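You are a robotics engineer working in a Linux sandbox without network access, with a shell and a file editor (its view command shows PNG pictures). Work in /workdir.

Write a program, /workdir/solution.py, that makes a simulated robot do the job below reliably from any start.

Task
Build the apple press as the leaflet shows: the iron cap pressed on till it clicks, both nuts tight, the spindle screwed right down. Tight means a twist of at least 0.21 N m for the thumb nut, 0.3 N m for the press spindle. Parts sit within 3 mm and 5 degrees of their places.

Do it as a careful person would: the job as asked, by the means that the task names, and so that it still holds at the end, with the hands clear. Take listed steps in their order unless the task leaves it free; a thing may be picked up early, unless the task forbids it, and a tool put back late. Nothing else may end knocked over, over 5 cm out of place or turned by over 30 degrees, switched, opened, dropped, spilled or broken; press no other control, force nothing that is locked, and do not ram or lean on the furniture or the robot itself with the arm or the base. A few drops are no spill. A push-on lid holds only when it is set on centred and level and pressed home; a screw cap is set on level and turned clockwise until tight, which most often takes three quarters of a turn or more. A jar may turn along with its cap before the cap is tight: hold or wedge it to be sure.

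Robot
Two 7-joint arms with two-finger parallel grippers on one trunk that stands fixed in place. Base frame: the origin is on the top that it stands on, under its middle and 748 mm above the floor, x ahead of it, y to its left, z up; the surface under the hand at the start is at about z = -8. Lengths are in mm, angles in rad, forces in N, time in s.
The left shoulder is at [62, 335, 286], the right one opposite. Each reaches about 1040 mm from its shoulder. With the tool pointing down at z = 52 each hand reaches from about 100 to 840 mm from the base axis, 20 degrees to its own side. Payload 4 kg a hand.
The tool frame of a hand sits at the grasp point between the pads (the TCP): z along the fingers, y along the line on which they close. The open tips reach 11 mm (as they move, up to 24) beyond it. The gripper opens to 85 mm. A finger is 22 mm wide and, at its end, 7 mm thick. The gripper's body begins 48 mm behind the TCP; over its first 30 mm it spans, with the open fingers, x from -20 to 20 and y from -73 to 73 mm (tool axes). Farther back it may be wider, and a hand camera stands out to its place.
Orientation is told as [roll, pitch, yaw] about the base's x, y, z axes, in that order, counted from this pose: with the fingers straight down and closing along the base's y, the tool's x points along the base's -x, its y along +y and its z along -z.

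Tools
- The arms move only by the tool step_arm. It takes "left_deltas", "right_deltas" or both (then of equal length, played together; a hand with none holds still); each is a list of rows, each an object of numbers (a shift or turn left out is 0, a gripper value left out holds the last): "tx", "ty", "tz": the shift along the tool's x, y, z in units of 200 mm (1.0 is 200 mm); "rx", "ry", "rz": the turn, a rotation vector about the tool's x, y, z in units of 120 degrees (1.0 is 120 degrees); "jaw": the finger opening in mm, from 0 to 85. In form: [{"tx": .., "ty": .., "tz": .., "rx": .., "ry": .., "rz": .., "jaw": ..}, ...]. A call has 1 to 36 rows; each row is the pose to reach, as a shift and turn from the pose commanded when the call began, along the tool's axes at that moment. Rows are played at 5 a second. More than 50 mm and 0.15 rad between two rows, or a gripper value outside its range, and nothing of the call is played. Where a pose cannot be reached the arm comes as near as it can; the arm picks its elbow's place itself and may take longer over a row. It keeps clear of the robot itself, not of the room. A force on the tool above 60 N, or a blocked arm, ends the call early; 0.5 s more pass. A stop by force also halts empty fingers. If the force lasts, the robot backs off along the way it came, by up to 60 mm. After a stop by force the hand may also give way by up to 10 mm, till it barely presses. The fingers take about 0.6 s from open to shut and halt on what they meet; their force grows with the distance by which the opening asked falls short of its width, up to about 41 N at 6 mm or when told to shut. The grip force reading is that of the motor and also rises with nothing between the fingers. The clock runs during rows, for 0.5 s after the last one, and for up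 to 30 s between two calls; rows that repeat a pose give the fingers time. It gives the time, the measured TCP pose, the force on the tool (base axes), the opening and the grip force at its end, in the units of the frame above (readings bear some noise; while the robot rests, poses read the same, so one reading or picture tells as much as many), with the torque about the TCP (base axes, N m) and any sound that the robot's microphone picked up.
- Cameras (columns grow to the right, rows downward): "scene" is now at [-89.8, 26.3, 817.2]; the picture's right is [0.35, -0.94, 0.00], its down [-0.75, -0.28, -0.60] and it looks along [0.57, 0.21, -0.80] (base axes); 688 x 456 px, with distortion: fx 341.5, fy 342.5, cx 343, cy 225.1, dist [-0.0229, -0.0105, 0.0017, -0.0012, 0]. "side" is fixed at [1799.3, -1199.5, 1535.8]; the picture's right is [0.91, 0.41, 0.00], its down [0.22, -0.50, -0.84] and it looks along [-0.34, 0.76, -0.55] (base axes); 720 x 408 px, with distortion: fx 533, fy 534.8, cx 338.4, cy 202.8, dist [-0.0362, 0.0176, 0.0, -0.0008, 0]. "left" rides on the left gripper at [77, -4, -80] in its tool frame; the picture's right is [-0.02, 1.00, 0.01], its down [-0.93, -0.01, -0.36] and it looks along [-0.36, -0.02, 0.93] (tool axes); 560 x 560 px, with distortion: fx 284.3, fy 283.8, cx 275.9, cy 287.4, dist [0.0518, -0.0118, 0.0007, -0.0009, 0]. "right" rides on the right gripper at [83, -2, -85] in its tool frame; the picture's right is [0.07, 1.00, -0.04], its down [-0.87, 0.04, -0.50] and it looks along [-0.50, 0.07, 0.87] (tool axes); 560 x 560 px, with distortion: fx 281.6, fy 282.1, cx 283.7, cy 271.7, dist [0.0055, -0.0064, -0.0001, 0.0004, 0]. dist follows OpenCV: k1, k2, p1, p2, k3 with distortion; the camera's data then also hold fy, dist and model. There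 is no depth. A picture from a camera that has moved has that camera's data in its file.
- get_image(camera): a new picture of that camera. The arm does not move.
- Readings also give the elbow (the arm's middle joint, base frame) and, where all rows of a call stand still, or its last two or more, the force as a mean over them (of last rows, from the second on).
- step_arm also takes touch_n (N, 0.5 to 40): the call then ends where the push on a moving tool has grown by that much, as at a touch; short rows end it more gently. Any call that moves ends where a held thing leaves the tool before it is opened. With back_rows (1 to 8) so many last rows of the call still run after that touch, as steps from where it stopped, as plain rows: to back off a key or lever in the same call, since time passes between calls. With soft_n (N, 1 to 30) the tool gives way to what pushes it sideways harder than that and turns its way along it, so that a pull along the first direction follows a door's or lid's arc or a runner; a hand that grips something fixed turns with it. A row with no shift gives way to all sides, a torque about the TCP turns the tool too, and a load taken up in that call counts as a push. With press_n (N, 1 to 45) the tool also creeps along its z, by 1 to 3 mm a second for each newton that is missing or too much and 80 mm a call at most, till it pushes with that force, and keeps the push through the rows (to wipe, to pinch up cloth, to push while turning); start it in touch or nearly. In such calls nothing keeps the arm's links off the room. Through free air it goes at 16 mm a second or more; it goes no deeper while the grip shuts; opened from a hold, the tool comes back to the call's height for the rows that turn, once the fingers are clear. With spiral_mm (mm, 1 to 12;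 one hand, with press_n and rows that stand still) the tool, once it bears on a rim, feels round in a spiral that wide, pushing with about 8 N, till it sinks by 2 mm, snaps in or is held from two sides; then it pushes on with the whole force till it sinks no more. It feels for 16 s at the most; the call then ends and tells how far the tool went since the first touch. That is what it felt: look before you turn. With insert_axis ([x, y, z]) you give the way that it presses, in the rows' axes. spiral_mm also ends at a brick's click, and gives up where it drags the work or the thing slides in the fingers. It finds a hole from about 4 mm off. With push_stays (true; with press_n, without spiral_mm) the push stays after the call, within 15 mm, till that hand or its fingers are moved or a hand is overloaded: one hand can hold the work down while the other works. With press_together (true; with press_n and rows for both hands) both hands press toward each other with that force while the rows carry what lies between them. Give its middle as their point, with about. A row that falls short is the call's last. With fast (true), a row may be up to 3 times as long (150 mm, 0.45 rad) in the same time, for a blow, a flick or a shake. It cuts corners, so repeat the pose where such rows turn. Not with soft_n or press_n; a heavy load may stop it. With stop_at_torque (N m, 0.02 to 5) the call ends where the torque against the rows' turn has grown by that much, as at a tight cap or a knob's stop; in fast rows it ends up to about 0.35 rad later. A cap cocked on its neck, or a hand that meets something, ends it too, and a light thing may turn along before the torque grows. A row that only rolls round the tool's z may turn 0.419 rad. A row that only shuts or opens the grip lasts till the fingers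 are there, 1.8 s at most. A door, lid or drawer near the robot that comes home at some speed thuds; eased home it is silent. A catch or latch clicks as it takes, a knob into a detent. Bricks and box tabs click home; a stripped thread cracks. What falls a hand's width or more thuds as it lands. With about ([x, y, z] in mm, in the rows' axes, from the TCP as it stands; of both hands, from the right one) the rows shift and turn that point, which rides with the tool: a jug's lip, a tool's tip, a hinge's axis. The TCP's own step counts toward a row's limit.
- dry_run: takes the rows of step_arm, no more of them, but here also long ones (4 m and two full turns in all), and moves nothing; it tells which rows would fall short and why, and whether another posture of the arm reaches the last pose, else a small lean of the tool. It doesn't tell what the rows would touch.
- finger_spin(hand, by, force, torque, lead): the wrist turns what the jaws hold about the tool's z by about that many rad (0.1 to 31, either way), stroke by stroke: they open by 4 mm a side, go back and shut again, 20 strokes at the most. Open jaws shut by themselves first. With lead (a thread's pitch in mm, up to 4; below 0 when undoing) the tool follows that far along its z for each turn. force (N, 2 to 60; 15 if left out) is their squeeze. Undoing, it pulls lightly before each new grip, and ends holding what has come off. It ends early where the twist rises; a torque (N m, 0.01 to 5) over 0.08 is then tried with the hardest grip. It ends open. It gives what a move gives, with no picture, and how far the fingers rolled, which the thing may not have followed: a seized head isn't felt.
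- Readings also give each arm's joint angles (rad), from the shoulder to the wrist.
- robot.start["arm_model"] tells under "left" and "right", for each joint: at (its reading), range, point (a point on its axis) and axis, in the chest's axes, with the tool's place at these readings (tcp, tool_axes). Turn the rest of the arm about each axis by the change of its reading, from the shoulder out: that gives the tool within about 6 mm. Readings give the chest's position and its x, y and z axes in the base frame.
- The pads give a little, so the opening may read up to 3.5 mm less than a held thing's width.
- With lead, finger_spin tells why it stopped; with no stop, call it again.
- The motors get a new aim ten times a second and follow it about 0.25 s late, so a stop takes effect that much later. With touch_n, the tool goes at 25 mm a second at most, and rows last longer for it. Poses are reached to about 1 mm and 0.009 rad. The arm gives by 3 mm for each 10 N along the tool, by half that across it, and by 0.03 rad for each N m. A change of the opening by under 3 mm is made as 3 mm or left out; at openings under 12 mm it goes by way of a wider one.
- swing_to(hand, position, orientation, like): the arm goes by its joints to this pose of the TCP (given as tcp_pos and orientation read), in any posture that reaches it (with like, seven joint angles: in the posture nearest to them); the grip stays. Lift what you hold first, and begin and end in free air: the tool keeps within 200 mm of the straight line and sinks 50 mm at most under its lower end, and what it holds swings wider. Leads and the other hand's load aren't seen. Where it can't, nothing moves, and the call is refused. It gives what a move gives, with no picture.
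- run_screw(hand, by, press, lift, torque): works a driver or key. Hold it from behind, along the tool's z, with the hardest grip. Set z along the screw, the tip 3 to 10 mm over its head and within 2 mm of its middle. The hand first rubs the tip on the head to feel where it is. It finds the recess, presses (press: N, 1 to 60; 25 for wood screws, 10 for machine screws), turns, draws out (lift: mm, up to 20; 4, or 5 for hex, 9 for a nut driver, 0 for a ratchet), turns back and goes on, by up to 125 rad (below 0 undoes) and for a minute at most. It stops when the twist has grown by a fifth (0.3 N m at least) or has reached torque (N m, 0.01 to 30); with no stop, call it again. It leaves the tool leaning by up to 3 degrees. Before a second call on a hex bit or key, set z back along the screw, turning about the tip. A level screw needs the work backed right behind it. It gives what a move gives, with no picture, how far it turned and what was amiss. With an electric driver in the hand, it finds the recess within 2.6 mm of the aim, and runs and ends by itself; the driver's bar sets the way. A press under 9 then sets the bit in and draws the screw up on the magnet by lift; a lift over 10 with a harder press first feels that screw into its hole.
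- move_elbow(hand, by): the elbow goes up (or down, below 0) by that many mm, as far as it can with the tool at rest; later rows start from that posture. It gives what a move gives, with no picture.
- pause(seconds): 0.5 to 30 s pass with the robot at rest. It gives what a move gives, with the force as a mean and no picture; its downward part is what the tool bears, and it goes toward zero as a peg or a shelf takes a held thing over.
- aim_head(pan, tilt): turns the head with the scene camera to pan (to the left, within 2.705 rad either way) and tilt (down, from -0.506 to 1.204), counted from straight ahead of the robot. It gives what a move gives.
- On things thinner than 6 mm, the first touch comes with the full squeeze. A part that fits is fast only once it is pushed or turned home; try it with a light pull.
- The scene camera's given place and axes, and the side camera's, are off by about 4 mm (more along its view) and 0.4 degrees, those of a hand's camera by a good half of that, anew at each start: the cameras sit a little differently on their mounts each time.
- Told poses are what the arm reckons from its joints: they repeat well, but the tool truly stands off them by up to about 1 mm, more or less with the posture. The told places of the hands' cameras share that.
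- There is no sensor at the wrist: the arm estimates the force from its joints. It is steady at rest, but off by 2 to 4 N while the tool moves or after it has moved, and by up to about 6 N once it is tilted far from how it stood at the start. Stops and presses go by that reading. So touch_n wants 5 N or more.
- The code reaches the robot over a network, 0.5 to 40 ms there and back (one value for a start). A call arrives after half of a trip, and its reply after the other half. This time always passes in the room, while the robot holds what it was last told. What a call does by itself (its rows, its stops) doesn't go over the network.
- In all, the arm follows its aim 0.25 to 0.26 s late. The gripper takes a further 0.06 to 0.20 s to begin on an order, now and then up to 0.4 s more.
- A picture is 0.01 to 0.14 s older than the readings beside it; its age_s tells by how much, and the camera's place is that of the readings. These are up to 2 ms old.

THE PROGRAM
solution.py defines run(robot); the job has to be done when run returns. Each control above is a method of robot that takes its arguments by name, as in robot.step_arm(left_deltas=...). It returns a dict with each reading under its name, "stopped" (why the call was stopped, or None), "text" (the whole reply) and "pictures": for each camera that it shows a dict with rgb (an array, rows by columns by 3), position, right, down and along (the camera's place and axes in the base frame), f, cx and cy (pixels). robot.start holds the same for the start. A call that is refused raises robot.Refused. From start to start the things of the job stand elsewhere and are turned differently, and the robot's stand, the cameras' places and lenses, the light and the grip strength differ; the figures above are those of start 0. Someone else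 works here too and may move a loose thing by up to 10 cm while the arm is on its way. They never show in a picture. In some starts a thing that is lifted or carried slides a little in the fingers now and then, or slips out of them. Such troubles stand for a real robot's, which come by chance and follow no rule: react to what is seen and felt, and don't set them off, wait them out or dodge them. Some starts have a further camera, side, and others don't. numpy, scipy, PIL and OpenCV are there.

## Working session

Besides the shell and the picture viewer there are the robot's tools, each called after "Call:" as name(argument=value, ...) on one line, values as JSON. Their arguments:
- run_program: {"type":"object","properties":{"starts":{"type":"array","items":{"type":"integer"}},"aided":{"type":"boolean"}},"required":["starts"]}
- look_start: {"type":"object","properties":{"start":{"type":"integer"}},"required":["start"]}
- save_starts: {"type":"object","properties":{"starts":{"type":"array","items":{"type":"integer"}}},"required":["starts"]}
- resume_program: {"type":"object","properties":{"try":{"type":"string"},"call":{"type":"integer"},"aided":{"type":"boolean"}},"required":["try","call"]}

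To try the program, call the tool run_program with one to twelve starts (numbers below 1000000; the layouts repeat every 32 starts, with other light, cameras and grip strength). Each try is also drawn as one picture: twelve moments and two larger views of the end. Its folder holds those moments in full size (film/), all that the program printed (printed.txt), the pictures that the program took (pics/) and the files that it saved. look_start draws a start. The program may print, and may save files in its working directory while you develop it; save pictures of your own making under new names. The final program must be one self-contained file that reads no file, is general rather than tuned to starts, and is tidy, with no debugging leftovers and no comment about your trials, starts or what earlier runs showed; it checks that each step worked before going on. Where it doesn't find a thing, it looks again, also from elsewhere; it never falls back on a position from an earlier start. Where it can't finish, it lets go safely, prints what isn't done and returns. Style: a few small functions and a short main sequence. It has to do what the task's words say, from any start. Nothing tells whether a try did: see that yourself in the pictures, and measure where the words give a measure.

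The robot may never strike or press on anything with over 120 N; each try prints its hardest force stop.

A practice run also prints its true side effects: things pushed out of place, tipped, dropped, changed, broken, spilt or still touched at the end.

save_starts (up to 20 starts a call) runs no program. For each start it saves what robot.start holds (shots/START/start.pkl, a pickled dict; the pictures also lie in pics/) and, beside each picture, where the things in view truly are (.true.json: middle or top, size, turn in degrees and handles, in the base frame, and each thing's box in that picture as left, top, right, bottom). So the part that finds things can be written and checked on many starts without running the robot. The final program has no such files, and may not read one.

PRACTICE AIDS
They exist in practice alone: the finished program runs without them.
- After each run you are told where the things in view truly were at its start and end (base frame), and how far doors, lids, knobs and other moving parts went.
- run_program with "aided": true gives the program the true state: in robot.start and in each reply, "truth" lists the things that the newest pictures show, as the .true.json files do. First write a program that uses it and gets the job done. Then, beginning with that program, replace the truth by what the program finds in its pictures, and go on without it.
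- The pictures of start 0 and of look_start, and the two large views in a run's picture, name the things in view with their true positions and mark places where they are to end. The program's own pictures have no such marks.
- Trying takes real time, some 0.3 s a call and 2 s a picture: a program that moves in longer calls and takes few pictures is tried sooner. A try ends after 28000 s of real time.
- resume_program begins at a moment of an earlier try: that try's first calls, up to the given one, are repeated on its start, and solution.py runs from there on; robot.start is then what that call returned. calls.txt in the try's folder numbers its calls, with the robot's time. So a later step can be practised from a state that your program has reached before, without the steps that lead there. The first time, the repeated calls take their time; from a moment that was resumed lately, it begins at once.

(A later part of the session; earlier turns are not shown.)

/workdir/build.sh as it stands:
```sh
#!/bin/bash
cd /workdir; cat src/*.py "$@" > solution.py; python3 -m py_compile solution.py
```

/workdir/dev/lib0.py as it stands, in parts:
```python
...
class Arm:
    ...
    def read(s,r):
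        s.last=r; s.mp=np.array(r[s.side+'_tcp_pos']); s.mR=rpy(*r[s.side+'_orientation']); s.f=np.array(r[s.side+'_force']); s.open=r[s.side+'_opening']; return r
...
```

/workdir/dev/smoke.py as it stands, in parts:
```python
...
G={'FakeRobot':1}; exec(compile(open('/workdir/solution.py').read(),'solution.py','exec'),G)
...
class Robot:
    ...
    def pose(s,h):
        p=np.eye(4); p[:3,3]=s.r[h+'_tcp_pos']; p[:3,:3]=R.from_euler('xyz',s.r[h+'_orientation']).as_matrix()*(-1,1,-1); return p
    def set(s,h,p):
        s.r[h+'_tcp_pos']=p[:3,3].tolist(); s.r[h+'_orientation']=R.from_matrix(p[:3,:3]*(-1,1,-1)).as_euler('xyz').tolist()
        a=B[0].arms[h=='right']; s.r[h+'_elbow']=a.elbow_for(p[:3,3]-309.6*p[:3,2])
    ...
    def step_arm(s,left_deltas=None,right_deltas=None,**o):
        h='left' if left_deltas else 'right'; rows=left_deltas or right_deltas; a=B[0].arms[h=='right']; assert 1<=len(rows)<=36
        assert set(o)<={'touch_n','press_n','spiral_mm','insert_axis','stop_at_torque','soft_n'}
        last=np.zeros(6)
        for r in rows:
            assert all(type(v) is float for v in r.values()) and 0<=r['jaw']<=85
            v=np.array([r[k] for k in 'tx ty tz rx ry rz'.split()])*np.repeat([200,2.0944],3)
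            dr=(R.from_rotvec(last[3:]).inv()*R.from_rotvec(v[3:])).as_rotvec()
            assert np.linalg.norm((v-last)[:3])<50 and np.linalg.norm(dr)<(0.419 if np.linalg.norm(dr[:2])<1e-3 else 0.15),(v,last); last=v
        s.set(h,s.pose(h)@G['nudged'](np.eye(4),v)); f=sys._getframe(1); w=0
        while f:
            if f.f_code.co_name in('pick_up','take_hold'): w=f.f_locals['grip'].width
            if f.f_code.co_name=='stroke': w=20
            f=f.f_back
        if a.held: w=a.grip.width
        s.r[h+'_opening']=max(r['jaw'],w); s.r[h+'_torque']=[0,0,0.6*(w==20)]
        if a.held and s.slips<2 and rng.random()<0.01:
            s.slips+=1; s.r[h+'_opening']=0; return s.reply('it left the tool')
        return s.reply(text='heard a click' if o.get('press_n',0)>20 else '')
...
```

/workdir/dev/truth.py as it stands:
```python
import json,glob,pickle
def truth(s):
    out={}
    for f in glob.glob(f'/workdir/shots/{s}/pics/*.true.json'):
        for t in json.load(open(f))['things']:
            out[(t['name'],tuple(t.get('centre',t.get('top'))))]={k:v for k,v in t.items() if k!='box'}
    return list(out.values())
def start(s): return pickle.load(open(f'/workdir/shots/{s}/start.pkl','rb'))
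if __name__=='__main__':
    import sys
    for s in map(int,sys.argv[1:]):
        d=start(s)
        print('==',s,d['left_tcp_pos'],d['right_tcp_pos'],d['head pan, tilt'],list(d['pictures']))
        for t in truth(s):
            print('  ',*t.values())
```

```bash
cd /workdir/dev && python3 - <<'E'
s=open('smoke.py').read()
s=s.replace("        s.set(h,s.pose(h)@G['nudged']","        if 'stop_at_torque' in o: v[2]+=4\n        s.set(h,s.pose(h)@G['nudged']")
open('smoke.py','w').write(s)
E
(time python3 smoke.py 027_start109 1) 2>&1 | tail; cd .. && ./build.sh dev/hooks.py dev/drops.py && cd dev && python3 smoke.py 027_start108 2
```

```text
482 calls
!! MISHAP 9 1 Failed('the stave slipped out of the fingers') 157.0 ['']
!! MISHAP 14 1 Failed('the cap slipped out of the fingers') 248.0 ['']
The press is built.
SUMMARY [(9, 1, "the stave slipped out of the fingers')", 157.0), (14, 1, "the cap slipped out of the fingers')", 248.0)] [(283.0, 'heard a click')] cpu 65 real 64 MB 280

real	1m4.794s
user	1m4.548s
sys	0m0.329s
418 calls
!! LET FALL stave 83.0 [  60. -157.  322.]
!! MISHAP 3 1 Failed('let fall') 84.0 ['']
!! LET FALL hoop 220.0 [-43.  35. 157.]
!! MISHAP 12 1 Failed('let fall') 221.0 ['']
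!! MISHAP 14 1 Failed('the cap slipped out of the fingers') 270.0 ['']
!! LET FALL nut 325.0 [  0.  92. 259.]
!! MISHAP 16 1 Failed('let fall') 326.0 ['']
!! MISHAP 17 1 Failed('the nut slipped out of the fingers') 360.0 ['']
The press is built.
SUMMARY [(14, 1, "the cap slipped out of the fingers')", 270.0), (17, 1, "the nut slipped out of the fingers')", 360.0)] [(83.0, 'FALL stave'), (220.0, 'FALL hoop'), (303.0, 'heard a click'), (325.0, 
```

```bash
cd /workdir && ./build.sh dev/hooks.py && df -h /workdir | tail -1 && du -sh runs && free -m
```

```text
/dev/vda        252G  6.2G   76G   8% /
4.5G	runs
               total        used        free      shared  buff/cache   available
Mem:            3984         362        3331          13         522        3622
Swap:              0           0           0
```

Call:
run_program(starts=[58,59,60,61,62,63,64,67,68,69,70,71])

```text
start 58: the program ran to its end; ended at 1356 s after 795 calls; force stops 0; side effects: none; picture: runs/028_start58/film.png
truly, at the start (base frame, mm): oak stave middle [775.0, -242.0, 59.0], turned -51.0 degrees; oak stave middle [727.0, -221.0, 59.0], turned -61.0 degrees; oak stave middle [714.0, -175.0, 59.0], turned -48.0 degrees; oak stave middle [683.0, -142.0, 59.0], turned -48.0 degrees; oak stave middle [653.0, -109.0, 59.0], turned -48.0 degrees; oak stave middle [693.0, -330.0, 59.0], turned -50.0 degrees; oak stave middle [668.0, -278.0, 59.0], turned -48.0 degrees; oak stave middle [638.0, -245.0, 59.0], turned -48.0 degrees; oak stave middle [607.0, -212.0, 59.0], turned -48.0 degrees; oak stave middle [577.0, -178.0, 59.0], turned -48.0 degrees; drain ring middle [498.0, 233.0, 7.0], turned -18.0 degrees; spout sieve middle [532.0, 141.0, 24.0],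 turned -40.0 degrees; basket hoop middle [396.0, 138.0, 11.0], turned -125.0 degrees; wooden plunger middle [141.0, 106.0, 54.0], turned 88.0 degrees; cross beam middle [851.0, -252.0, 12.0], turned 145.0 degrees; iron cap middle [366.0, 315.0, 10.0], turned -54.0 degrees
truly, at the end (base frame, mm): oak stave middle [546.0, -23.0, 86.0], turned 96.0 degrees; oak stave middle [538.0, -55.0, 86.0], turned 60.0 degrees; oak stave middle [471.0, 20.0, 86.0], turned 24.0 degrees; oak stave middle [447.0, -3.0, 86.0], turned -120.0 degrees; oak stave middle [440.0, -34.0, 86.0], turned -84.0 degrees; oak stave middle [532.0, 7.0, 86.0], turned -48.0 degrees; oak stave middle [504.0, 23.0, 86.0], turned -11.0 degrees; oak stave middle [515.0, -77.0, 86.0], turned 24.0 degrees; oak stave middle [482.0, -80.0, 86.0], turned -12.0 degrees; oak stave middle [453.0, -64.0, 86.0], turned 132.0 degrees; drain ring middle [493.0, -29.0, 34.0], turned 107.0 degrees; spout sieve middle [556.0, 29.0, 51.0], turned 133.0 degrees; basket hoop middle [493.0, -29.0, 137.0], turned -49.0 degrees; wooden plunger middle [494.0, -28.0, 96.0], turned 158.0 degrees; cross beam middle [492.0, -28.0, 184.0], turned 133.0 degrees; iron cap middle [494.0, -28.0, 151.0], turned -70.0 degrees
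                                                                                                                                                                                                                                                                                                                                                                                                                                                                                                                                                                                                                                                                                                                                                                                                                                                                                                                                                                                                                                                                                                                                                                                                                                                                                                                                                                                                                                                                                                                                                                                                                                                                                                                                                                                                                                                                                                                                                                                                                                                                                                                                                                                                                                                                                                                                                                                                                                                                                                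                                      
SUMMARY [] [(594.8, 'heard: snap')] cpu 200 real 3196 MB 241

start 59: the program ran to its end; ended at 1490 s after 889 calls; force stops 0; side effects: none; picture: runs/028_start59/film.png
truly, at the start (base frame, mm): oak stave middle [565.0, -157.0, 62.0], turned -85.0 degrees; oak stave middle [562.0, -112.0, 62.0], turned -82.0 degrees; oak stave middle [558.0, -67.0, 62.0], turned -85.0 degrees; oak stave middle [554.0, -22.0, 62.0], turned -85.0 degrees; oak stave middle [550.0, 23.0, 62.0], turned -85.0 degrees; oak stave middle [482.0, -162.0, 62.0], turned -70.0 degrees; oak stave middle [459.0, -121.0, 62.0], turned -85.0 degrees; oak stave middle [430.0, -78.0, 62.0], turned 93.0 degrees; oak stave middle [474.0, -11.0, 62.0], turned -69.0 degrees; oak stave middle [448.0, 14.0, 62.0], turned -85.0 degrees; drain ring middle [594.0, 397.0, 10.0], turned -86.0 degrees; spout sieve middle [607.0, 323.0, 27.0], turned -84.0 degrees; basket hoop middle [407.0, 406.0, 14.0], turned -26.0 degrees; wooden plunger middle [284.0, 549.0, 59.0], turned 112.0 degrees; cross beam middle [649.0, -82.0, 16.0], turned -72.0 degrees; iron cap middle [623.0, 531.0, 13.0], turned -142.0 degrees
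truly, at the end (base frame, mm): oak stave middle [525.0, 189.0, 89.0], turned 95.0 degrees; oak stave middle [513.0, 219.0, 89.0], turned -50.0 degrees; oak stave middle [460.0, 133.0, 89.0], turned 167.0 degrees; oak stave middle [452.0, 233.0, 89.0], turned 23.0 degrees; oak stave middle [427.0, 212.0, 89.0], turned 58.0 degrees; oak stave middle [517.0, 157.0, 89.0], turned -121.0 degrees; oak stave middle [493.0, 136.0, 89.0], turned -157.0 degrees; oak stave middle [484.0, 236.0, 89.0], turned 167.0 degrees; oak stave middle [432.0, 150.0, 89.0], turned -49.0 degrees; oak stave middle [419.0, 180.0, 89.0], turned 95.0 degrees; drain ring middle [471.0, 186.0, 37.0], turned 22.0 degrees; basket hoop middle [472.0, 184.0, 140.0], turned 9.0 degrees; wooden plunger middle [473.0, 184.0, 99.0], turned 168.0 degrees; cross beam middle [473.0, 184.0, 187.0], turned -85.0 degrees; iron cap middle [473.0, 184.0, 154.0], turned 163.0 degrees; thumb nut middle [480.0, 90.0, 196.0], turned 3.0 degrees
                                                                                                                                                                                                                                                                                                                                                                                                                                                                                                                                                                                                                                                                                                                                                                                                                                                                                                                                                                                                                                                                                                                                                                                                                                                                                                                                                                                                                                         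                                                                                                                                                                                                                                                                                                                                                                                                                                                                                                                                                                                                                                                                                                                                                                                                                                                                                                                                                                                                                                        
SUMMARY [(16, 1, "the nut is no longer where it was')", 639.6)] [(590.0, 'heard: snap')] cpu 247 real 3291 MB 318

start 60: the program ran to its end; ended at 1621 s after 930 calls; force stops 0; side effects: none; picture: runs/028_start60/film.png
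truly, at the start (base frame, mm): oak stave middle [555.0, -131.0, 64.0], turned -105.0 degrees; oak stave middle [576.0, -98.0, 64.0], turned -89.0 degrees; oak stave middle [577.0, -52.0, 64.0], turned -92.0 degrees; oak stave middle [578.0, -6.0, 64.0], turned -92.0 degrees; oak stave middle [580.0, 39.0, 64.0], turned -92.0 degrees; oak stave middle [470.0, -140.0, 64.0], turned -92.0 degrees; oak stave middle [471.0, -95.0, 64.0], turned -92.0 degrees; oak stave middle [445.0, -56.0, 64.0], turned -104.0 degrees; oak stave middle [455.0, -11.0, 64.0], turned -90.0 degrees; oak stave middle [475.0, 42.0, 64.0], turned -92.0 degrees; drain ring middle [628.0, 382.0, 11.0], turned 7.0 degrees; spout sieve middle [682.0, 320.0, 28.0], turned -92.0 degrees; basket hoop middle [475.0, 438.0, 15.0], turned 30.0 degrees; wooden plunger middle [376.0, 546.0, 61.0], turned 20.0 degrees; cross beam middle [669.0, -67.0, 17.0], turned -103.0 degrees; iron cap middle [686.0, 516.0, 14.0], turned 145.0 degrees
truly, at the end (base frame, mm): oak stave middle [562.0, 178.0, 91.0], turned -128.0 degrees; oak stave middle [564.0, 241.0, 91.0], turned 125.0 degrees; oak stave middle [501.0, 161.0, 91.0], turned -19.0 degrees; oak stave middle [475.0, 181.0, 91.0], turned 124.0 degrees; oak stave middle [477.0, 244.0, 91.0], turned -128.0 degrees; oak stave middle [573.0, 209.0, 91.0], turned -92.0 degrees; oak stave middle [534.0, 160.0, 91.0], turned -164.0 degrees; oak stave middle [538.0, 262.0, 91.0], turned -20.0 degrees; oak stave middle [505.0, 263.0, 91.0], turned 16.0 degrees; oak stave middle [466.0, 213.0, 91.0], turned 88.0 degrees; drain ring middle [521.0, 211.0, 39.0], turned 6.0 degrees; spout sieve middle [607.0, 208.0, 56.0], turned 89.0 degrees; basket hoop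 middle [519.0, 212.0, 143.0], turned -20.0 degrees; wooden plunger middle [520.0, 211.0, 101.0], turned 73.0 degrees; cross beam middle [519.0, 212.0, 190.0], turned -92.0 degrees; iron cap middle [520.0, 211.0, 157.0], turned -178.0 degrees
                                                                                                                                                                                                                                                                                                                                                                                                                                                                                                                                                                                                                                                                                                                                                                                                                                                                                                                                                                                                                                                                                                                                                                                                                                                                                                                                                                                                                                                                                                                                                                                                                                                                                                                                                                                                                                                                                                                                                                                                                                                                                                                                                                                                                                             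                                                                                                                         
SUMMARY [(16, 1, "the nut has not taken the thread')", 647.6), (16, 2, "the nut has not taken the thread')", 777.8), (16, 3, "the nut has not taken the thread')", 905.0)] [(566.7, 'heard: snap')] cpu 359 real 3280 MB 315

start 61: the program ran to its end; ended at 1474 s after 885 calls; force stops 0; side effects: none; picture: runs/028_start61/film.png
truly, at the start (base frame, mm): oak stave middle [770.0, -252.0, 66.0], turned -50.0 degrees; oak stave middle [745.0, -192.0, 66.0], turned -61.0 degrees; oak stave middle [711.0, -182.0, 66.0], turned -50.0 degrees; oak stave middle [671.0, -170.0, 66.0], turned -49.0 degrees; oak stave middle [639.0, -132.0, 66.0], turned -45.0 degrees; oak stave middle [667.0, -331.0, 66.0], turned -51.0 degrees; oak stave middle [660.0, -284.0, 66.0], turned 132.0 degrees; oak stave middle [630.0, -249.0, 66.0], turned -50.0 degrees; oak stave middle [583.0, -226.0, 66.0], turned -59.0 degrees; oak stave middle [554.0, -192.0, 66.0], turned -66.0 degrees; drain ring middle [473.0, 262.0, 13.0], turned 159.0 degrees; spout sieve middle [524.0, 161.0, 31.0], turned -66.0 degrees; basket hoop middle [329.0, 102.0, 17.0], turned -40.0 degrees; wooden plunger middle [176.0, 274.0, 62.0], turned -167.0 degrees; cross beam middle [799.0, -178.0, 20.0], turned 126.0 degrees; iron cap middle [422.0, 337.0, 16.0], turned -151.0 degrees
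truly, at the end (base frame, mm): oak stave middle [533.0, 11.0, 94.0], turned -50.0 degrees; oak stave middle [538.0, -52.0, 94.0], turned 58.0 degrees; oak stave middle [472.0, 27.0, 94.0], turned -158.0 degrees; oak stave middle [447.0, 6.0, 94.0], turned -122.0 degrees; oak stave middle [439.0, -27.0, 94.0], turned 94.0 degrees; oak stave middle [546.0, -19.0, 94.0], turned 94.0 degrees; oak stave middle [506.0, 29.0, 94.0], turned -14.0 degrees; oak stave middle [512.0, -73.0, 94.0], turned -158.0 degrees; oak stave middle [479.0, -75.0, 94.0], turned 165.0 degrees; oak stave middle [451.0, -57.0, 94.0], turned -50.0 degrees; drain ring middle [493.0, -23.0, 41.0], turned 160.0 degrees; spout sieve middle [559.0, 33.0, 59.0], turned -50.0 degrees; basket hoop middle [492.0, -22.0, 146.0], turned 65.0 degrees; wooden plunger middle [493.0, -24.0, 104.0], turned 156.0 degrees; cross beam middle [493.0, -23.0, 194.0], turned 130.0 degrees; iron cap middle [493.0, -24.0, 160.0], turned 137.0 degrees
                                                                                                                                                                                                                                                                                                                                                                                                                                                                                                                                                                                                                                                                                                                                                                                                                                                                                                                                                                                                                                                                                                                                                                                                                                                                                                                                                                                                                                      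                                                                                                                                                                                                                                                                                                                                                                                                                                                                                                                                                                                                                                                                                                                                                                                                                                                                                                                                                                                                                                                                                                
SUMMARY [] [(612.3, 'heard: snap')] cpu 199 real 3394 MB 241

start 62: the program ran to its end; ended at 1446 s after 915 calls; force stops 0; side effects: none; picture: runs/028_start62/film.png
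truly, at the start (base frame, mm): oak stave middle [608.0, -257.0, 65.0], turned 89.0 degrees; oak stave middle [607.0, -211.0, 65.0], turned -88.0 degrees; oak stave middle [583.0, -167.0, 65.0], turned -81.0 degrees; oak stave middle [582.0, -110.0, 65.0], turned -87.0 degrees; oak stave middle [603.0, -75.0, 65.0], turned -88.0 degrees; oak stave middle [505.0, -260.0, 65.0], turned -91.0 degrees; oak stave middle [503.0, -215.0, 65.0], turned -88.0 degrees; oak stave middle [502.0, -169.0, 65.0], turned -86.0 degrees; oak stave middle [500.0, -124.0, 65.0], turned -88.0 degrees; oak stave middle [476.0, -86.0, 65.0], turned -101.0 degrees; drain ring middle [674.0, 293.0, 13.0], turned -109.0 degrees; spout sieve middle [676.0, 209.0, 30.0], turned -86.0 degrees; basket hoop middle [544.0, 295.0, 17.0], turned 125.0 degrees; wooden plunger middle [407.0, 368.0, 66.0], turned -11.0 degrees; cross beam middle [681.0, -187.0, 19.0], turned 114.0 degrees; iron cap middle [708.0, 398.0, 16.0], turned 58.0 degrees
truly, at the end (base frame, mm): oak stave middle [587.0, 93.0, 93.0], turned 92.0 degrees; oak stave middle [576.0, 124.0, 93.0], turned 127.0 degrees; oak stave middle [549.0, 142.0, 93.0], turned -17.0 degrees; oak stave middle [491.0, 59.0, 93.0], turned -52.0 degrees; oak stave middle [480.0, 90.0, 93.0], turned -88.0 degrees; oak stave middle [578.0, 61.0, 93.0], turned -125.0 degrees; oak stave middle [551.0, 42.0, 93.0], turned -160.0 degrees; oak stave middle [519.0, 40.0, 93.0], turned -17.0 degrees; oak stave middle [516.0, 142.0, 93.0], turned 19.0 degrees; oak stave middle [490.0, 122.0, 93.0], turned 56.0 degrees; drain ring middle [535.0, 91.0, 41.0], turned -109.0 degrees; spout sieve middle [621.0, 94.0, 58.0], turned -88.0 degrees; basket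 hoop middle [535.0, 91.0, 144.0], turned -74.0 degrees; wooden plunger middle [535.0, 91.0, 103.0], turned 25.0 degrees; cross beam middle [534.0, 92.0, 191.0], turned 92.0 degrees; iron cap middle [535.0, 91.0, 158.0], turned 58.0 degrees
                                                                                                                                                                                                                                                                                                                                                                                                                                                                                                                                                                                                                                                                                                                                                                                                                                                                                                                                                                                                                                                                                                                                                                                                                                                                                                                                                                                                                                                                                                                                                                                                                                                                                                                                                                                                                                                                                                                                                                                                                                                                                                                                                                                                                                               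                                                                                                                                                                  
SUMMARY [(14, 1, "the cap slipped out of the fingers')", 570.6)] [(570.6, 'stopped in row 5 (left hand): the held thing left '), (680.7, 'heard: snap')] cpu 211 real 3262 MB 270

start 63: the program ran to its end; ended at 1431 s after 919 calls; force stops 0; side effects: none; picture: runs/028_start63/film.png
truly, at the start (base frame, mm): oak stave middle [581.0, -179.0, 57.0], turned -100.0 degrees; oak stave middle [568.0, -137.0, 57.0], turned -95.0 degrees; oak stave middle [552.0, -96.0, 57.0], turned -105.0 degrees; oak stave middle [575.0, -50.0, 57.0], turned -95.0 degrees; oak stave middle [579.0, -6.0, 57.0], turned -95.0 degrees; oak stave middle [446.0, -191.0, 57.0], turned -90.0 degrees; oak stave middle [468.0, -129.0, 57.0], turned -95.0 degrees; oak stave middle [472.0, -85.0, 57.0], turned -95.0 degrees; oak stave middle [475.0, -41.0, 57.0], turned -95.0 degrees; oak stave middle [479.0, 3.0, 57.0], turned -95.0 degrees; drain ring middle [673.0, 338.0, 6.0], turned -169.0 degrees; spout sieve middle [667.0, 263.0, 23.0], turned -102.0 degrees; basket hoop middle [519.0, 348.0, 10.0], turned 107.0 degrees; wooden plunger middle [436.0, 552.0, 58.0], turned -88.0 degrees; cross beam middle [656.0, -186.0, 13.0], turned -60.0 degrees; iron cap middle [716.0, 469.0, 9.0], turned 105.0 degrees
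truly, at the end (base frame, mm): oak stave middle [569.0, 129.0, 84.0], turned 49.0 degrees; oak stave middle [576.0, 189.0, 84.0], turned -58.0 degrees; oak stave middle [551.0, 210.0, 84.0], turned -23.0 degrees; oak stave middle [519.0, 212.0, 84.0], turned -167.0 degrees; oak stave middle [492.0, 196.0, 84.0], turned -131.0 degrees; oak stave middle [582.0, 158.0, 84.0], turned 85.0 degrees; oak stave middle [542.0, 112.0, 84.0], turned -167.0 degrees; oak stave middle [511.0, 115.0, 84.0], turned -23.0 degrees; oak stave middle [487.0, 136.0, 84.0], turned -59.0 degrees; oak stave middle [480.0, 167.0, 84.0], turned 85.0 degrees; drain ring middle [531.0, 160.0, 33.0], turned -169.0 degrees; spout sieve middle [615.0, 155.0, 50.0], turned -95.0 degrees; basket hoop middle [532.0, 161.0, 134.0], turned 49.0 degrees; wooden plunger middle [532.0, 162.0, 94.0], turned -142.0 degrees; cross beam middle [531.0, 163.0, 179.0], turned 85.0 degrees; iron cap middle [532.0, 162.0, 147.0], turned 51.0 degrees
                                                                                                                                                                                                                                                                                                                                                                                                                                                                                                                                                                                                                                                                                                                                                                                                                                                                                                                                                                                                                                                                                                                                                                                                                                                                                                                                                                                                                                 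                                                                                                                                                                                                                                                                                                                                                                                                                                                                                                                                                                                                                                                                                                                                                                                                                                                                                                                                                                                                                                                                                                     
SUMMARY [] [(574.3, 'heard: snap')] cpu 195 real 3287 MB 240

start 64: the program ran to its end; ended at 1573 s after 1048 calls; force stops 0; side effects: none; picture: runs/028_start64/film.png
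truly, at the start (base frame, mm): oak stave middle [570.0, -75.0, 59.0], turned 94.0 degrees; oak stave middle [566.0, -31.0, 59.0], turned -85.0 degrees; oak stave middle [562.0, 14.0, 59.0], turned -85.0 degrees; oak stave middle [558.0, 58.0, 59.0], turned -85.0 degrees; oak stave middle [531.0, 115.0, 59.0], turned 94.0 degrees; oak stave middle [469.0, -84.0, 59.0], turned -85.0 degrees; oak stave middle [443.0, -47.0, 59.0], turned 92.0 degrees; oak stave middle [460.0, 4.0, 59.0], turned -87.0 degrees; oak stave middle [456.0, 49.0, 59.0], turned -85.0 degrees; oak stave middle [452.0, 93.0, 59.0], turned -85.0 degrees; drain ring middle [574.0, 477.0, 8.0], turned -161.0 degrees; spout sieve middle [630.0, 398.0, 25.0], turned -84.0 degrees; basket hoop middle [420.0, 460.0, 12.0], turned 169.0 degrees; wooden plunger middle [318.0, 626.0, 60.0], turned 106.0 degrees; cross beam middle [621.0, -108.0, 14.0], turned -82.0 degrees; iron cap middle [609.0, 551.0, 11.0], turned -56.0 degrees
truly, at the end (base frame, mm): oak stave middle [527.0, 267.0, 86.0], turned -85.0 degrees; oak stave middle [495.0, 214.0, 86.0], turned 23.0 degrees; oak stave middle [487.0, 313.0, 86.0], turned 167.0 degrees; oak stave middle [454.0, 310.0, 86.0], turned -157.0 degrees; oak stave middle [423.0, 258.0, 86.0], turned -85.0 degrees; oak stave middle [520.0, 235.0, 86.0], turned 59.0 degrees; oak stave middle [515.0, 297.0, 86.0], turned 131.0 degrees; oak stave middle [463.0, 211.0, 86.0], turned -13.0 degrees; oak stave middle [435.0, 228.0, 86.0], turned -49.0 degrees; oak stave middle [431.0, 289.0, 86.0], turned 59.0 degrees; drain ring middle [475.0, 263.0, 35.0], turned -53.0 degrees; spout sieve middle [560.0, 269.0, 52.0], turned 95.0 degrees; basket hoop middle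 [475.0, 262.0, 137.0], turned -85.0 degrees; wooden plunger middle [476.0, 262.0, 96.0], turned 70.0 degrees; cross beam middle [476.0, 263.0, 183.0], turned 95.0 degrees; iron cap middle [476.0, 262.0, 151.0], turned -3.0 degrees
                                                                                                                                                                                                                                                                                                                                                                                                                                                                                                                                                                                                                                                                                                                                                                                                                                                                                                                                                                                                                                                                                                                                                                                                                                                                                                                                                                                                                                                                                                                                                                                                                                                                                                                                                                                                                                                                                                                                                                                                                                                                                                                                                                                                                                                        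                                                                                                                                                        
SUMMARY [(15, 1, "the beam slipped out of the fingers')", 592.4)] [(577.5, 'heard: snap'), (592.4, 'stopped in row 7 (left hand): the held thing left ')] cpu 205 real 3518 MB 276

start 67: the program ran to its end; ended at 1683 s after 991 calls; force stops 0; side effects: none; picture: runs/028_start67/film.png
truly, at the start (base frame, mm): oak stave middle [517.0, -150.0, 61.0], turned -86.0 degrees; oak stave middle [492.0, -114.0, 61.0], turned -71.0 degrees; oak stave middle [530.0, -52.0, 61.0], turned -91.0 degrees; oak stave middle [509.0, -17.0, 61.0], turned -86.0 degrees; oak stave middle [506.0, 27.0, 61.0], turned -86.0 degrees; oak stave middle [417.0, -156.0, 61.0], turned -86.0 degrees; oak stave middle [393.0, -99.0, 61.0], turned -72.0 degrees; oak stave middle [411.0, -68.0, 61.0], turned -86.0 degrees; oak stave middle [385.0, -23.0, 61.0], turned -78.0 degrees; oak stave middle [405.0, 20.0, 61.0], turned -86.0 degrees; drain ring middle [574.0, 401.0, 10.0], turned -49.0 degrees; spout sieve middle [580.0, 308.0, 27.0], turned -86.0 degrees; basket hoop middle [348.0, 432.0, 14.0], turned 118.0 degrees; wooden plunger middle [311.0, 607.0, 56.0], turned -123.0 degrees; cross beam middle [585.0, -139.0, 16.0], turned -108.0 degrees; iron cap middle [585.0, 521.0, 13.0], turned 48.0 degrees
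truly, at the end (base frame, mm): oak stave middle [485.0, 191.0, 88.0], turned -87.0 degrees; oak stave middle [473.0, 220.0, 88.0], turned -51.0 degrees; oak stave middle [446.0, 238.0, 88.0], turned -15.0 degrees; oak stave middle [389.0, 216.0, 88.0], turned 57.0 degrees; oak stave middle [393.0, 155.0, 88.0], turned -51.0 degrees; oak stave middle [477.0, 159.0, 88.0], turned 58.0 degrees; oak stave middle [452.0, 139.0, 88.0], turned -159.0 degrees; oak stave middle [420.0, 137.0, 88.0], turned -14.0 degrees; oak stave middle [414.0, 236.0, 88.0], turned 21.0 degrees; oak stave middle [381.0, 184.0, 88.0], turned 93.0 degrees; drain ring middle [433.0, 189.0, 37.0], turned 58.0 degrees; spout sieve middle [517.0, 193.0, 54.0], turned -87.0 degrees; basket hoop middle [433.0, 188.0, 138.0], turned 119.0 degrees; wooden plunger middle [434.0, 188.0, 98.0], turned -30.0 degrees; cross beam middle [433.0, 187.0, 184.0], turned -87.0 degrees; iron cap middle [434.0, 188.0, 152.0], turned 174.0 degrees
                                                                                                                                                                                                                                                                                                                                                                                                                                                                                                                                                                                                                                                                                                                                                                                                                                                                                                                                                                                                                                                                                                                                                                                                                                                                                                                                                                                                                                    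                                                                                                                                                                                                                                                                                                                                                                                                                                                                                                                                                                                                                                                                                                                                                                                                                                                                                                                                                                                        
SUMMARY [(2, 1, "the stave is not where it seemed to be')", 240.4), (4, 1, "the fingers missed the stave')", 444.0)] [(845.9, 'heard: snap')] cpu 353 real 3831 MB 298

start 68: the program ran to its end; ended at 1418 s after 886 calls; force stops 0; side effects: none; picture: runs/028_start68/film.png
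truly, at the start (base frame, mm): oak stave middle [557.0, -236.0, 66.0], turned -92.0 degrees; oak stave middle [535.0, -184.0, 66.0], turned 93.0 degrees; oak stave middle [542.0, -132.0, 66.0], turned -85.0 degrees; oak stave middle [579.0, -94.0, 66.0], turned -93.0 degrees; oak stave middle [544.0, -67.0, 66.0], turned -95.0 degrees; oak stave middle [430.0, -219.0, 66.0], turned -111.0 degrees; oak stave middle [440.0, -178.0, 66.0], turned -83.0 degrees; oak stave middle [459.0, -143.0, 66.0], turned -93.0 degrees; oak stave middle [461.0, -98.0, 66.0], turned -93.0 degrees; oak stave middle [444.0, -57.0, 66.0], turned -103.0 degrees; drain ring middle [614.0, 323.0, 15.0], turned -56.0 degrees; spout sieve middle [655.0, 212.0, 32.0], turned -96.0 degrees; basket hoop middle [474.0, 305.0, 19.0], turned -167.0 degrees; wooden plunger middle [449.0, 533.0, 62.0], turned -23.0 degrees; cross beam middle [679.0, -194.0, 21.0], turned -69.0 degrees; iron cap middle [710.0, 383.0, 18.0], turned 77.0 degrees
truly, at the end (base frame, mm): oak stave middle [561.0, 108.0, 94.0], turned -92.0 degrees; oak stave middle [523.0, 59.0, 94.0], turned -165.0 degrees; oak stave middle [490.0, 60.0, 94.0], turned 159.0 degrees; oak stave middle [495.0, 160.0, 94.0], turned -165.0 degrees; oak stave middle [468.0, 142.0, 94.0], turned -128.0 degrees; oak stave middle [550.0, 77.0, 94.0], turned 51.0 degrees; oak stave middle [553.0, 139.0, 94.0], turned -56.0 degrees; oak stave middle [527.0, 159.0, 94.0], turned -21.0 degrees; oak stave middle [465.0, 81.0, 94.0], turned -56.0 degrees; oak stave middle [457.0, 112.0, 94.0], turned 88.0 degrees; drain ring middle [509.0, 110.0, 42.0], turned 52.0 degrees; spout sieve middle [594.0, 106.0, 59.0], turned 87.0 degrees; basket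 hoop middle [510.0, 110.0, 144.0], turned -78.0 degrees; wooden plunger middle [509.0, 110.0, 103.0], turned 10.0 degrees; cross beam middle [509.0, 110.0, 190.0], turned -92.0 degrees; iron cap middle [509.0, 110.0, 158.0], turned 40.0 degrees
                                                                                                                                                                                                                                                                                                                                                                                                                                                                                                                                                                                                                                                                                                                                                                                                                                                                                                                                                                                                                                                                                                                                                                                                                                                                                                                                                                                                                                                                                                                                                                                                                                                                                                                                                                                                                                                                                                                                                                                                                                                                                                                                                                                                                                          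                                                                                                                                                                                                                                                                                            
SUMMARY [] [(608.9, 'heard: snap')] cpu 199 real 3220 MB 239

start 69: the program ran to its end; ended at 1182 s after 548 calls; force stops 0; side effects: press beam was dropped, not set down; picture: runs/028_start69/film.png
truly, at the start (base frame, mm): oak stave middle [732.0, -265.0, 58.0], turned -56.0 degrees; oak stave middle [720.0, -222.0, 58.0], turned -50.0 degrees; oak stave middle [692.0, -189.0, 58.0], turned -50.0 degrees; oak stave middle [664.0, -156.0, 58.0], turned -50.0 degrees; oak stave middle [621.0, -142.0, 58.0], turned -43.0 degrees; oak stave middle [684.0, -291.0, 58.0], turned -37.0 degrees; oak stave middle [640.0, -306.0, 58.0], turned 134.0 degrees; oak stave middle [597.0, -263.0, 58.0], turned -65.0 degrees; oak stave middle [572.0, -227.0, 58.0], turned -55.0 degrees; oak stave middle [562.0, -187.0, 58.0], turned -50.0 degrees; drain ring middle [419.0, 205.0, 9.0], turned 20.0 degrees; spout sieve middle [523.0, 113.0, 25.0], turned -63.0 degrees; basket hoop middle [287.0, 81.0, 12.0], turned -94.0 degrees; wooden plunger middle [181.0, 216.0, 56.0], turned -20.0 degrees; cross beam middle [820.0, -222.0, 15.0], turned 121.0 degrees; iron cap middle [439.0, 281.0, 11.0], turned -81.0 degrees
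truly, at the end (base frame, mm): oak stave middle [526.0, -9.0, 84.0], turned -49.0 degrees; oak stave middle [530.0, -68.0, 84.0], turned -121.0 degrees; oak stave middle [468.0, 5.0, 84.0], turned 23.0 degrees; oak stave middle [444.0, -15.0, 84.0], turned -122.0 degrees; oak stave middle [437.0, -45.0, 84.0], turned -85.0 degrees; oak stave middle [537.0, -38.0, 84.0], turned -86.0 degrees; oak stave middle [499.0, 7.0, 84.0], turned -14.0 degrees; oak stave middle [506.0, -88.0, 84.0], turned 22.0 degrees; oak stave middle [475.0, -90.0, 84.0], turned -14.0 degrees; oak stave middle [449.0, -74.0, 84.0], turned -50.0 degrees; drain ring middle [485.0, -41.0, 35.0], turned 91.0 degrees; spout sieve middle [549.0, 12.0, 51.0], turned 130.0 degrees; basket hoop middle [488.0, -42.0, 133.0], turned 16.0 degrees; wooden plunger middle [487.0, -41.0, 94.0], turned 68.0 degrees; cross beam middle [815.0, -219.0, 15.0], turned 103.0 degrees; iron cap middle [487.0, -41.0, 146.0], turned -48.0 degrees
                                                                                                                                                                                                                                                                                                                                                                                                                                                                                                                                                                                                                                                                                                                                                                                                                                                                                                                                                                                                                                                                                                                                                                                                                                                                                                                                                                                                                                         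                                                                                                                                                                                                                                                                                                                                                                                                                                                                                                                                                                                                                                                                      
SUMMARY [(13, 1, "the arm did not get there')", 569.4), (15, 1, 'the beam cannot be gripped where it lies', 766.7), (15, 2, "the beam slipped out of the fingers')", 908.5), (15, 3, 'the beam cannot be gripped where it lies', 963.0), (15, 4, 'the beam cannot be gripped where it lies', 1044.4), (15, 5, 'the beam cannot be gripped where it lies', 1141.2)] [(764.3, 'heard: snap'), (908.5, 'stopped in row 5 (left hand): the held thing left ')] cpu 818 real 2825 MB 319

start 70: the program ran to its end; ended at 2162 s after 1175 calls; force stops 0; side effects: none; picture: runs/028_start70/film.png
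truly, at the start (base frame, mm): oak stave middle [590.0, -253.0, 62.0], turned -86.0 degrees; oak stave middle [569.0, -212.0, 62.0], turned -80.0 degrees; oak stave middle [588.0, -165.0, 62.0], turned -89.0 degrees; oak stave middle [567.0, -109.0, 62.0], turned -75.0 degrees; oak stave middle [587.0, -77.0, 62.0], turned -89.0 degrees; oak stave middle [489.0, -255.0, 62.0], turned -89.0 degrees; oak stave middle [488.0, -211.0, 62.0], turned -89.0 degrees; oak stave middle [488.0, -167.0, 62.0], turned -89.0 degrees; oak stave middle [504.0, -123.0, 62.0], turned 89.0 degrees; oak stave middle [508.0, -63.0, 62.0], turned -76.0 degrees; drain ring middle [640.0, 271.0, 11.0], turned -21.0 degrees; spout sieve middle [656.0, 189.0, 28.0], turned -92.0 degrees; basket hoop middle [386.0, 281.0, 15.0], turned -13.0 degrees; wooden plunger middle [425.0, 455.0, 63.0], turned 132.0 degrees; cross beam middle [665.0, -229.0, 18.0], turned -86.0 degrees; iron cap middle [705.0, 311.0, 14.0], turned -131.0 degrees
truly, at the end (base frame, mm): oak stave middle [562.0, 15.0, 89.0], turned 122.0 degrees; oak stave middle [532.0, -63.0, 89.0], turned 14.0 degrees; oak stave middle [538.0, 36.0, 89.0], turned -22.0 degrees; oak stave middle [475.0, -41.0, 89.0], turned -58.0 degrees; oak stave middle [479.0, 20.0, 89.0], turned -130.0 degrees; oak stave middle [558.0, -46.0, 89.0], turned 50.0 degrees; oak stave middle [570.0, -16.0, 89.0], turned 86.0 degrees; oak stave middle [500.0, -61.0, 89.0], turned -22.0 degrees; oak stave middle [506.0, 37.0, 89.0], turned -166.0 degrees; oak stave middle [467.0, -9.0, 89.0], turned -94.0 degrees; drain ring middle [520.0, -13.0, 38.0], turned -80.0 degrees; spout sieve middle [603.0, -18.0, 55.0], turned 86.0 degrees; basket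 hoop middle [519.0, -12.0, 139.0], turned 67.0 degrees; wooden plunger middle [519.0, -13.0, 99.0], turned 49.0 degrees; cross beam middle [519.0, -13.0, 184.0], turned -94.0 degrees; iron cap middle [519.0, -13.0, 152.0], turned 12.0 degrees
                                                                                                                                                                                                                                                                                                                                                                                                                                                                                                                                                                                                                                                                                                                                                                                                                                                                                                                                                                                                                                                                                                                                                                                                                                                                                                                                                                                                                                                                                                                                                                                                                                                                                                                                                                                                                                                                                                                                                                                                                                       
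SUMMARY [(10, 1, "the stave does not go into its place')", 577.9), (11, 1, 'the stave cannot be gripped where it lie', 723.2), (11, 2, "the stave is no longer where it was')", 839.5), (18, 1, 'the fingers met something beside the spi', 1680.0), (18, 2, 'the fingers met something beside the spi', 1796.8), (18, 3, 'the fingers met something beside the spi', 1914.1), (18, 4, "the spindle is no longer where it was')", 2031.4), (18, 5, 'the fingers met something beside the spi', 2154.9)] [(1067.9, 'heard: snap')] cpu 1424 real 4943 MB 337

start 71: the program ran to its end; ended at 1453 s after 1048 calls; force stops 0; side effects: none; picture: runs/028_start71/film.png
truly, at the start (base frame, mm): oak stave middle [564.0, -105.0, 61.0], turned -86.0 degrees; oak stave middle [561.0, -60.0, 61.0], turned 92.0 degrees; oak stave middle [558.0, -15.0, 61.0], turned -86.0 degrees; oak stave middle [529.0, 17.0, 61.0], turned -106.0 degrees; oak stave middle [552.0, 75.0, 61.0], turned -86.0 degrees; oak stave middle [445.0, -108.0, 61.0], turned -84.0 degrees; oak stave middle [434.0, -54.0, 61.0], turned -82.0 degrees; oak stave middle [480.0, -5.0, 61.0], turned -84.0 degrees; oak stave middle [453.0, 23.0, 61.0], turned -86.0 degrees; oak stave middle [450.0, 68.0, 61.0], turned -86.0 degrees; drain ring middle [634.0, 456.0, 10.0], turned 158.0 degrees; spout sieve middle [638.0, 363.0, 27.0], turned -92.0 degrees; basket hoop middle [298.0, 490.0, 10.0], turned -4.0 degrees; wooden plunger middle [396.0, 668.0, 56.0], turned 75.0 degrees; cross beam middle [644.0, -26.0, 16.0], turned -99.0 degrees; iron cap middle [579.0, 610.0, 13.0], turned 0.0 degrees
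truly, at the end (base frame, mm): oak stave middle [532.0, 240.0, 89.0], turned 93.0 degrees; oak stave middle [519.0, 271.0, 89.0], turned -51.0 degrees; oak stave middle [492.0, 288.0, 89.0], turned 165.0 degrees; oak stave middle [459.0, 286.0, 89.0], turned 22.0 degrees; oak stave middle [434.0, 266.0, 89.0], turned -123.0 degrees; oak stave middle [523.0, 208.0, 89.0], turned 57.0 degrees; oak stave middle [497.0, 188.0, 89.0], turned 22.0 degrees; oak stave middle [465.0, 186.0, 89.0], turned -15.0 degrees; oak stave middle [437.0, 204.0, 89.0], turned -50.0 degrees; oak stave middle [426.0, 234.0, 89.0], turned 93.0 degrees; drain ring middle [479.0, 236.0, 37.0], turned 157.0 degrees; spout sieve middle [565.0, 242.0, 54.0], turned -87.0 degrees; basket hoop middle [479.0, 237.0, 139.0], turned -112.0 degrees; wooden plunger middle [479.0, 237.0, 98.0], turned 91.0 degrees; cross beam middle [479.0, 237.0, 186.0], turned -87.0 degrees; iron cap middle [479.0, 237.0, 153.0], turned -91.0 degrees
                                                                                                                                                                                                                                                                                                                                                                                                                                                                                                                                                                                                                                                                                                                                                                                                                                                                                                                                                                                                                                                                                                                                                                                                                                                                                                                                                                                                                                    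                                                                                                                                                                                                                                                                                                                                                                                                                                                                                                                                                                                                                                                                                                                                                                                                                                                                                                                                                                                                                                                                                                  
SUMMARY [] [(581.6, 'heard: snap')] cpu 192 real 3555 MB 240
```

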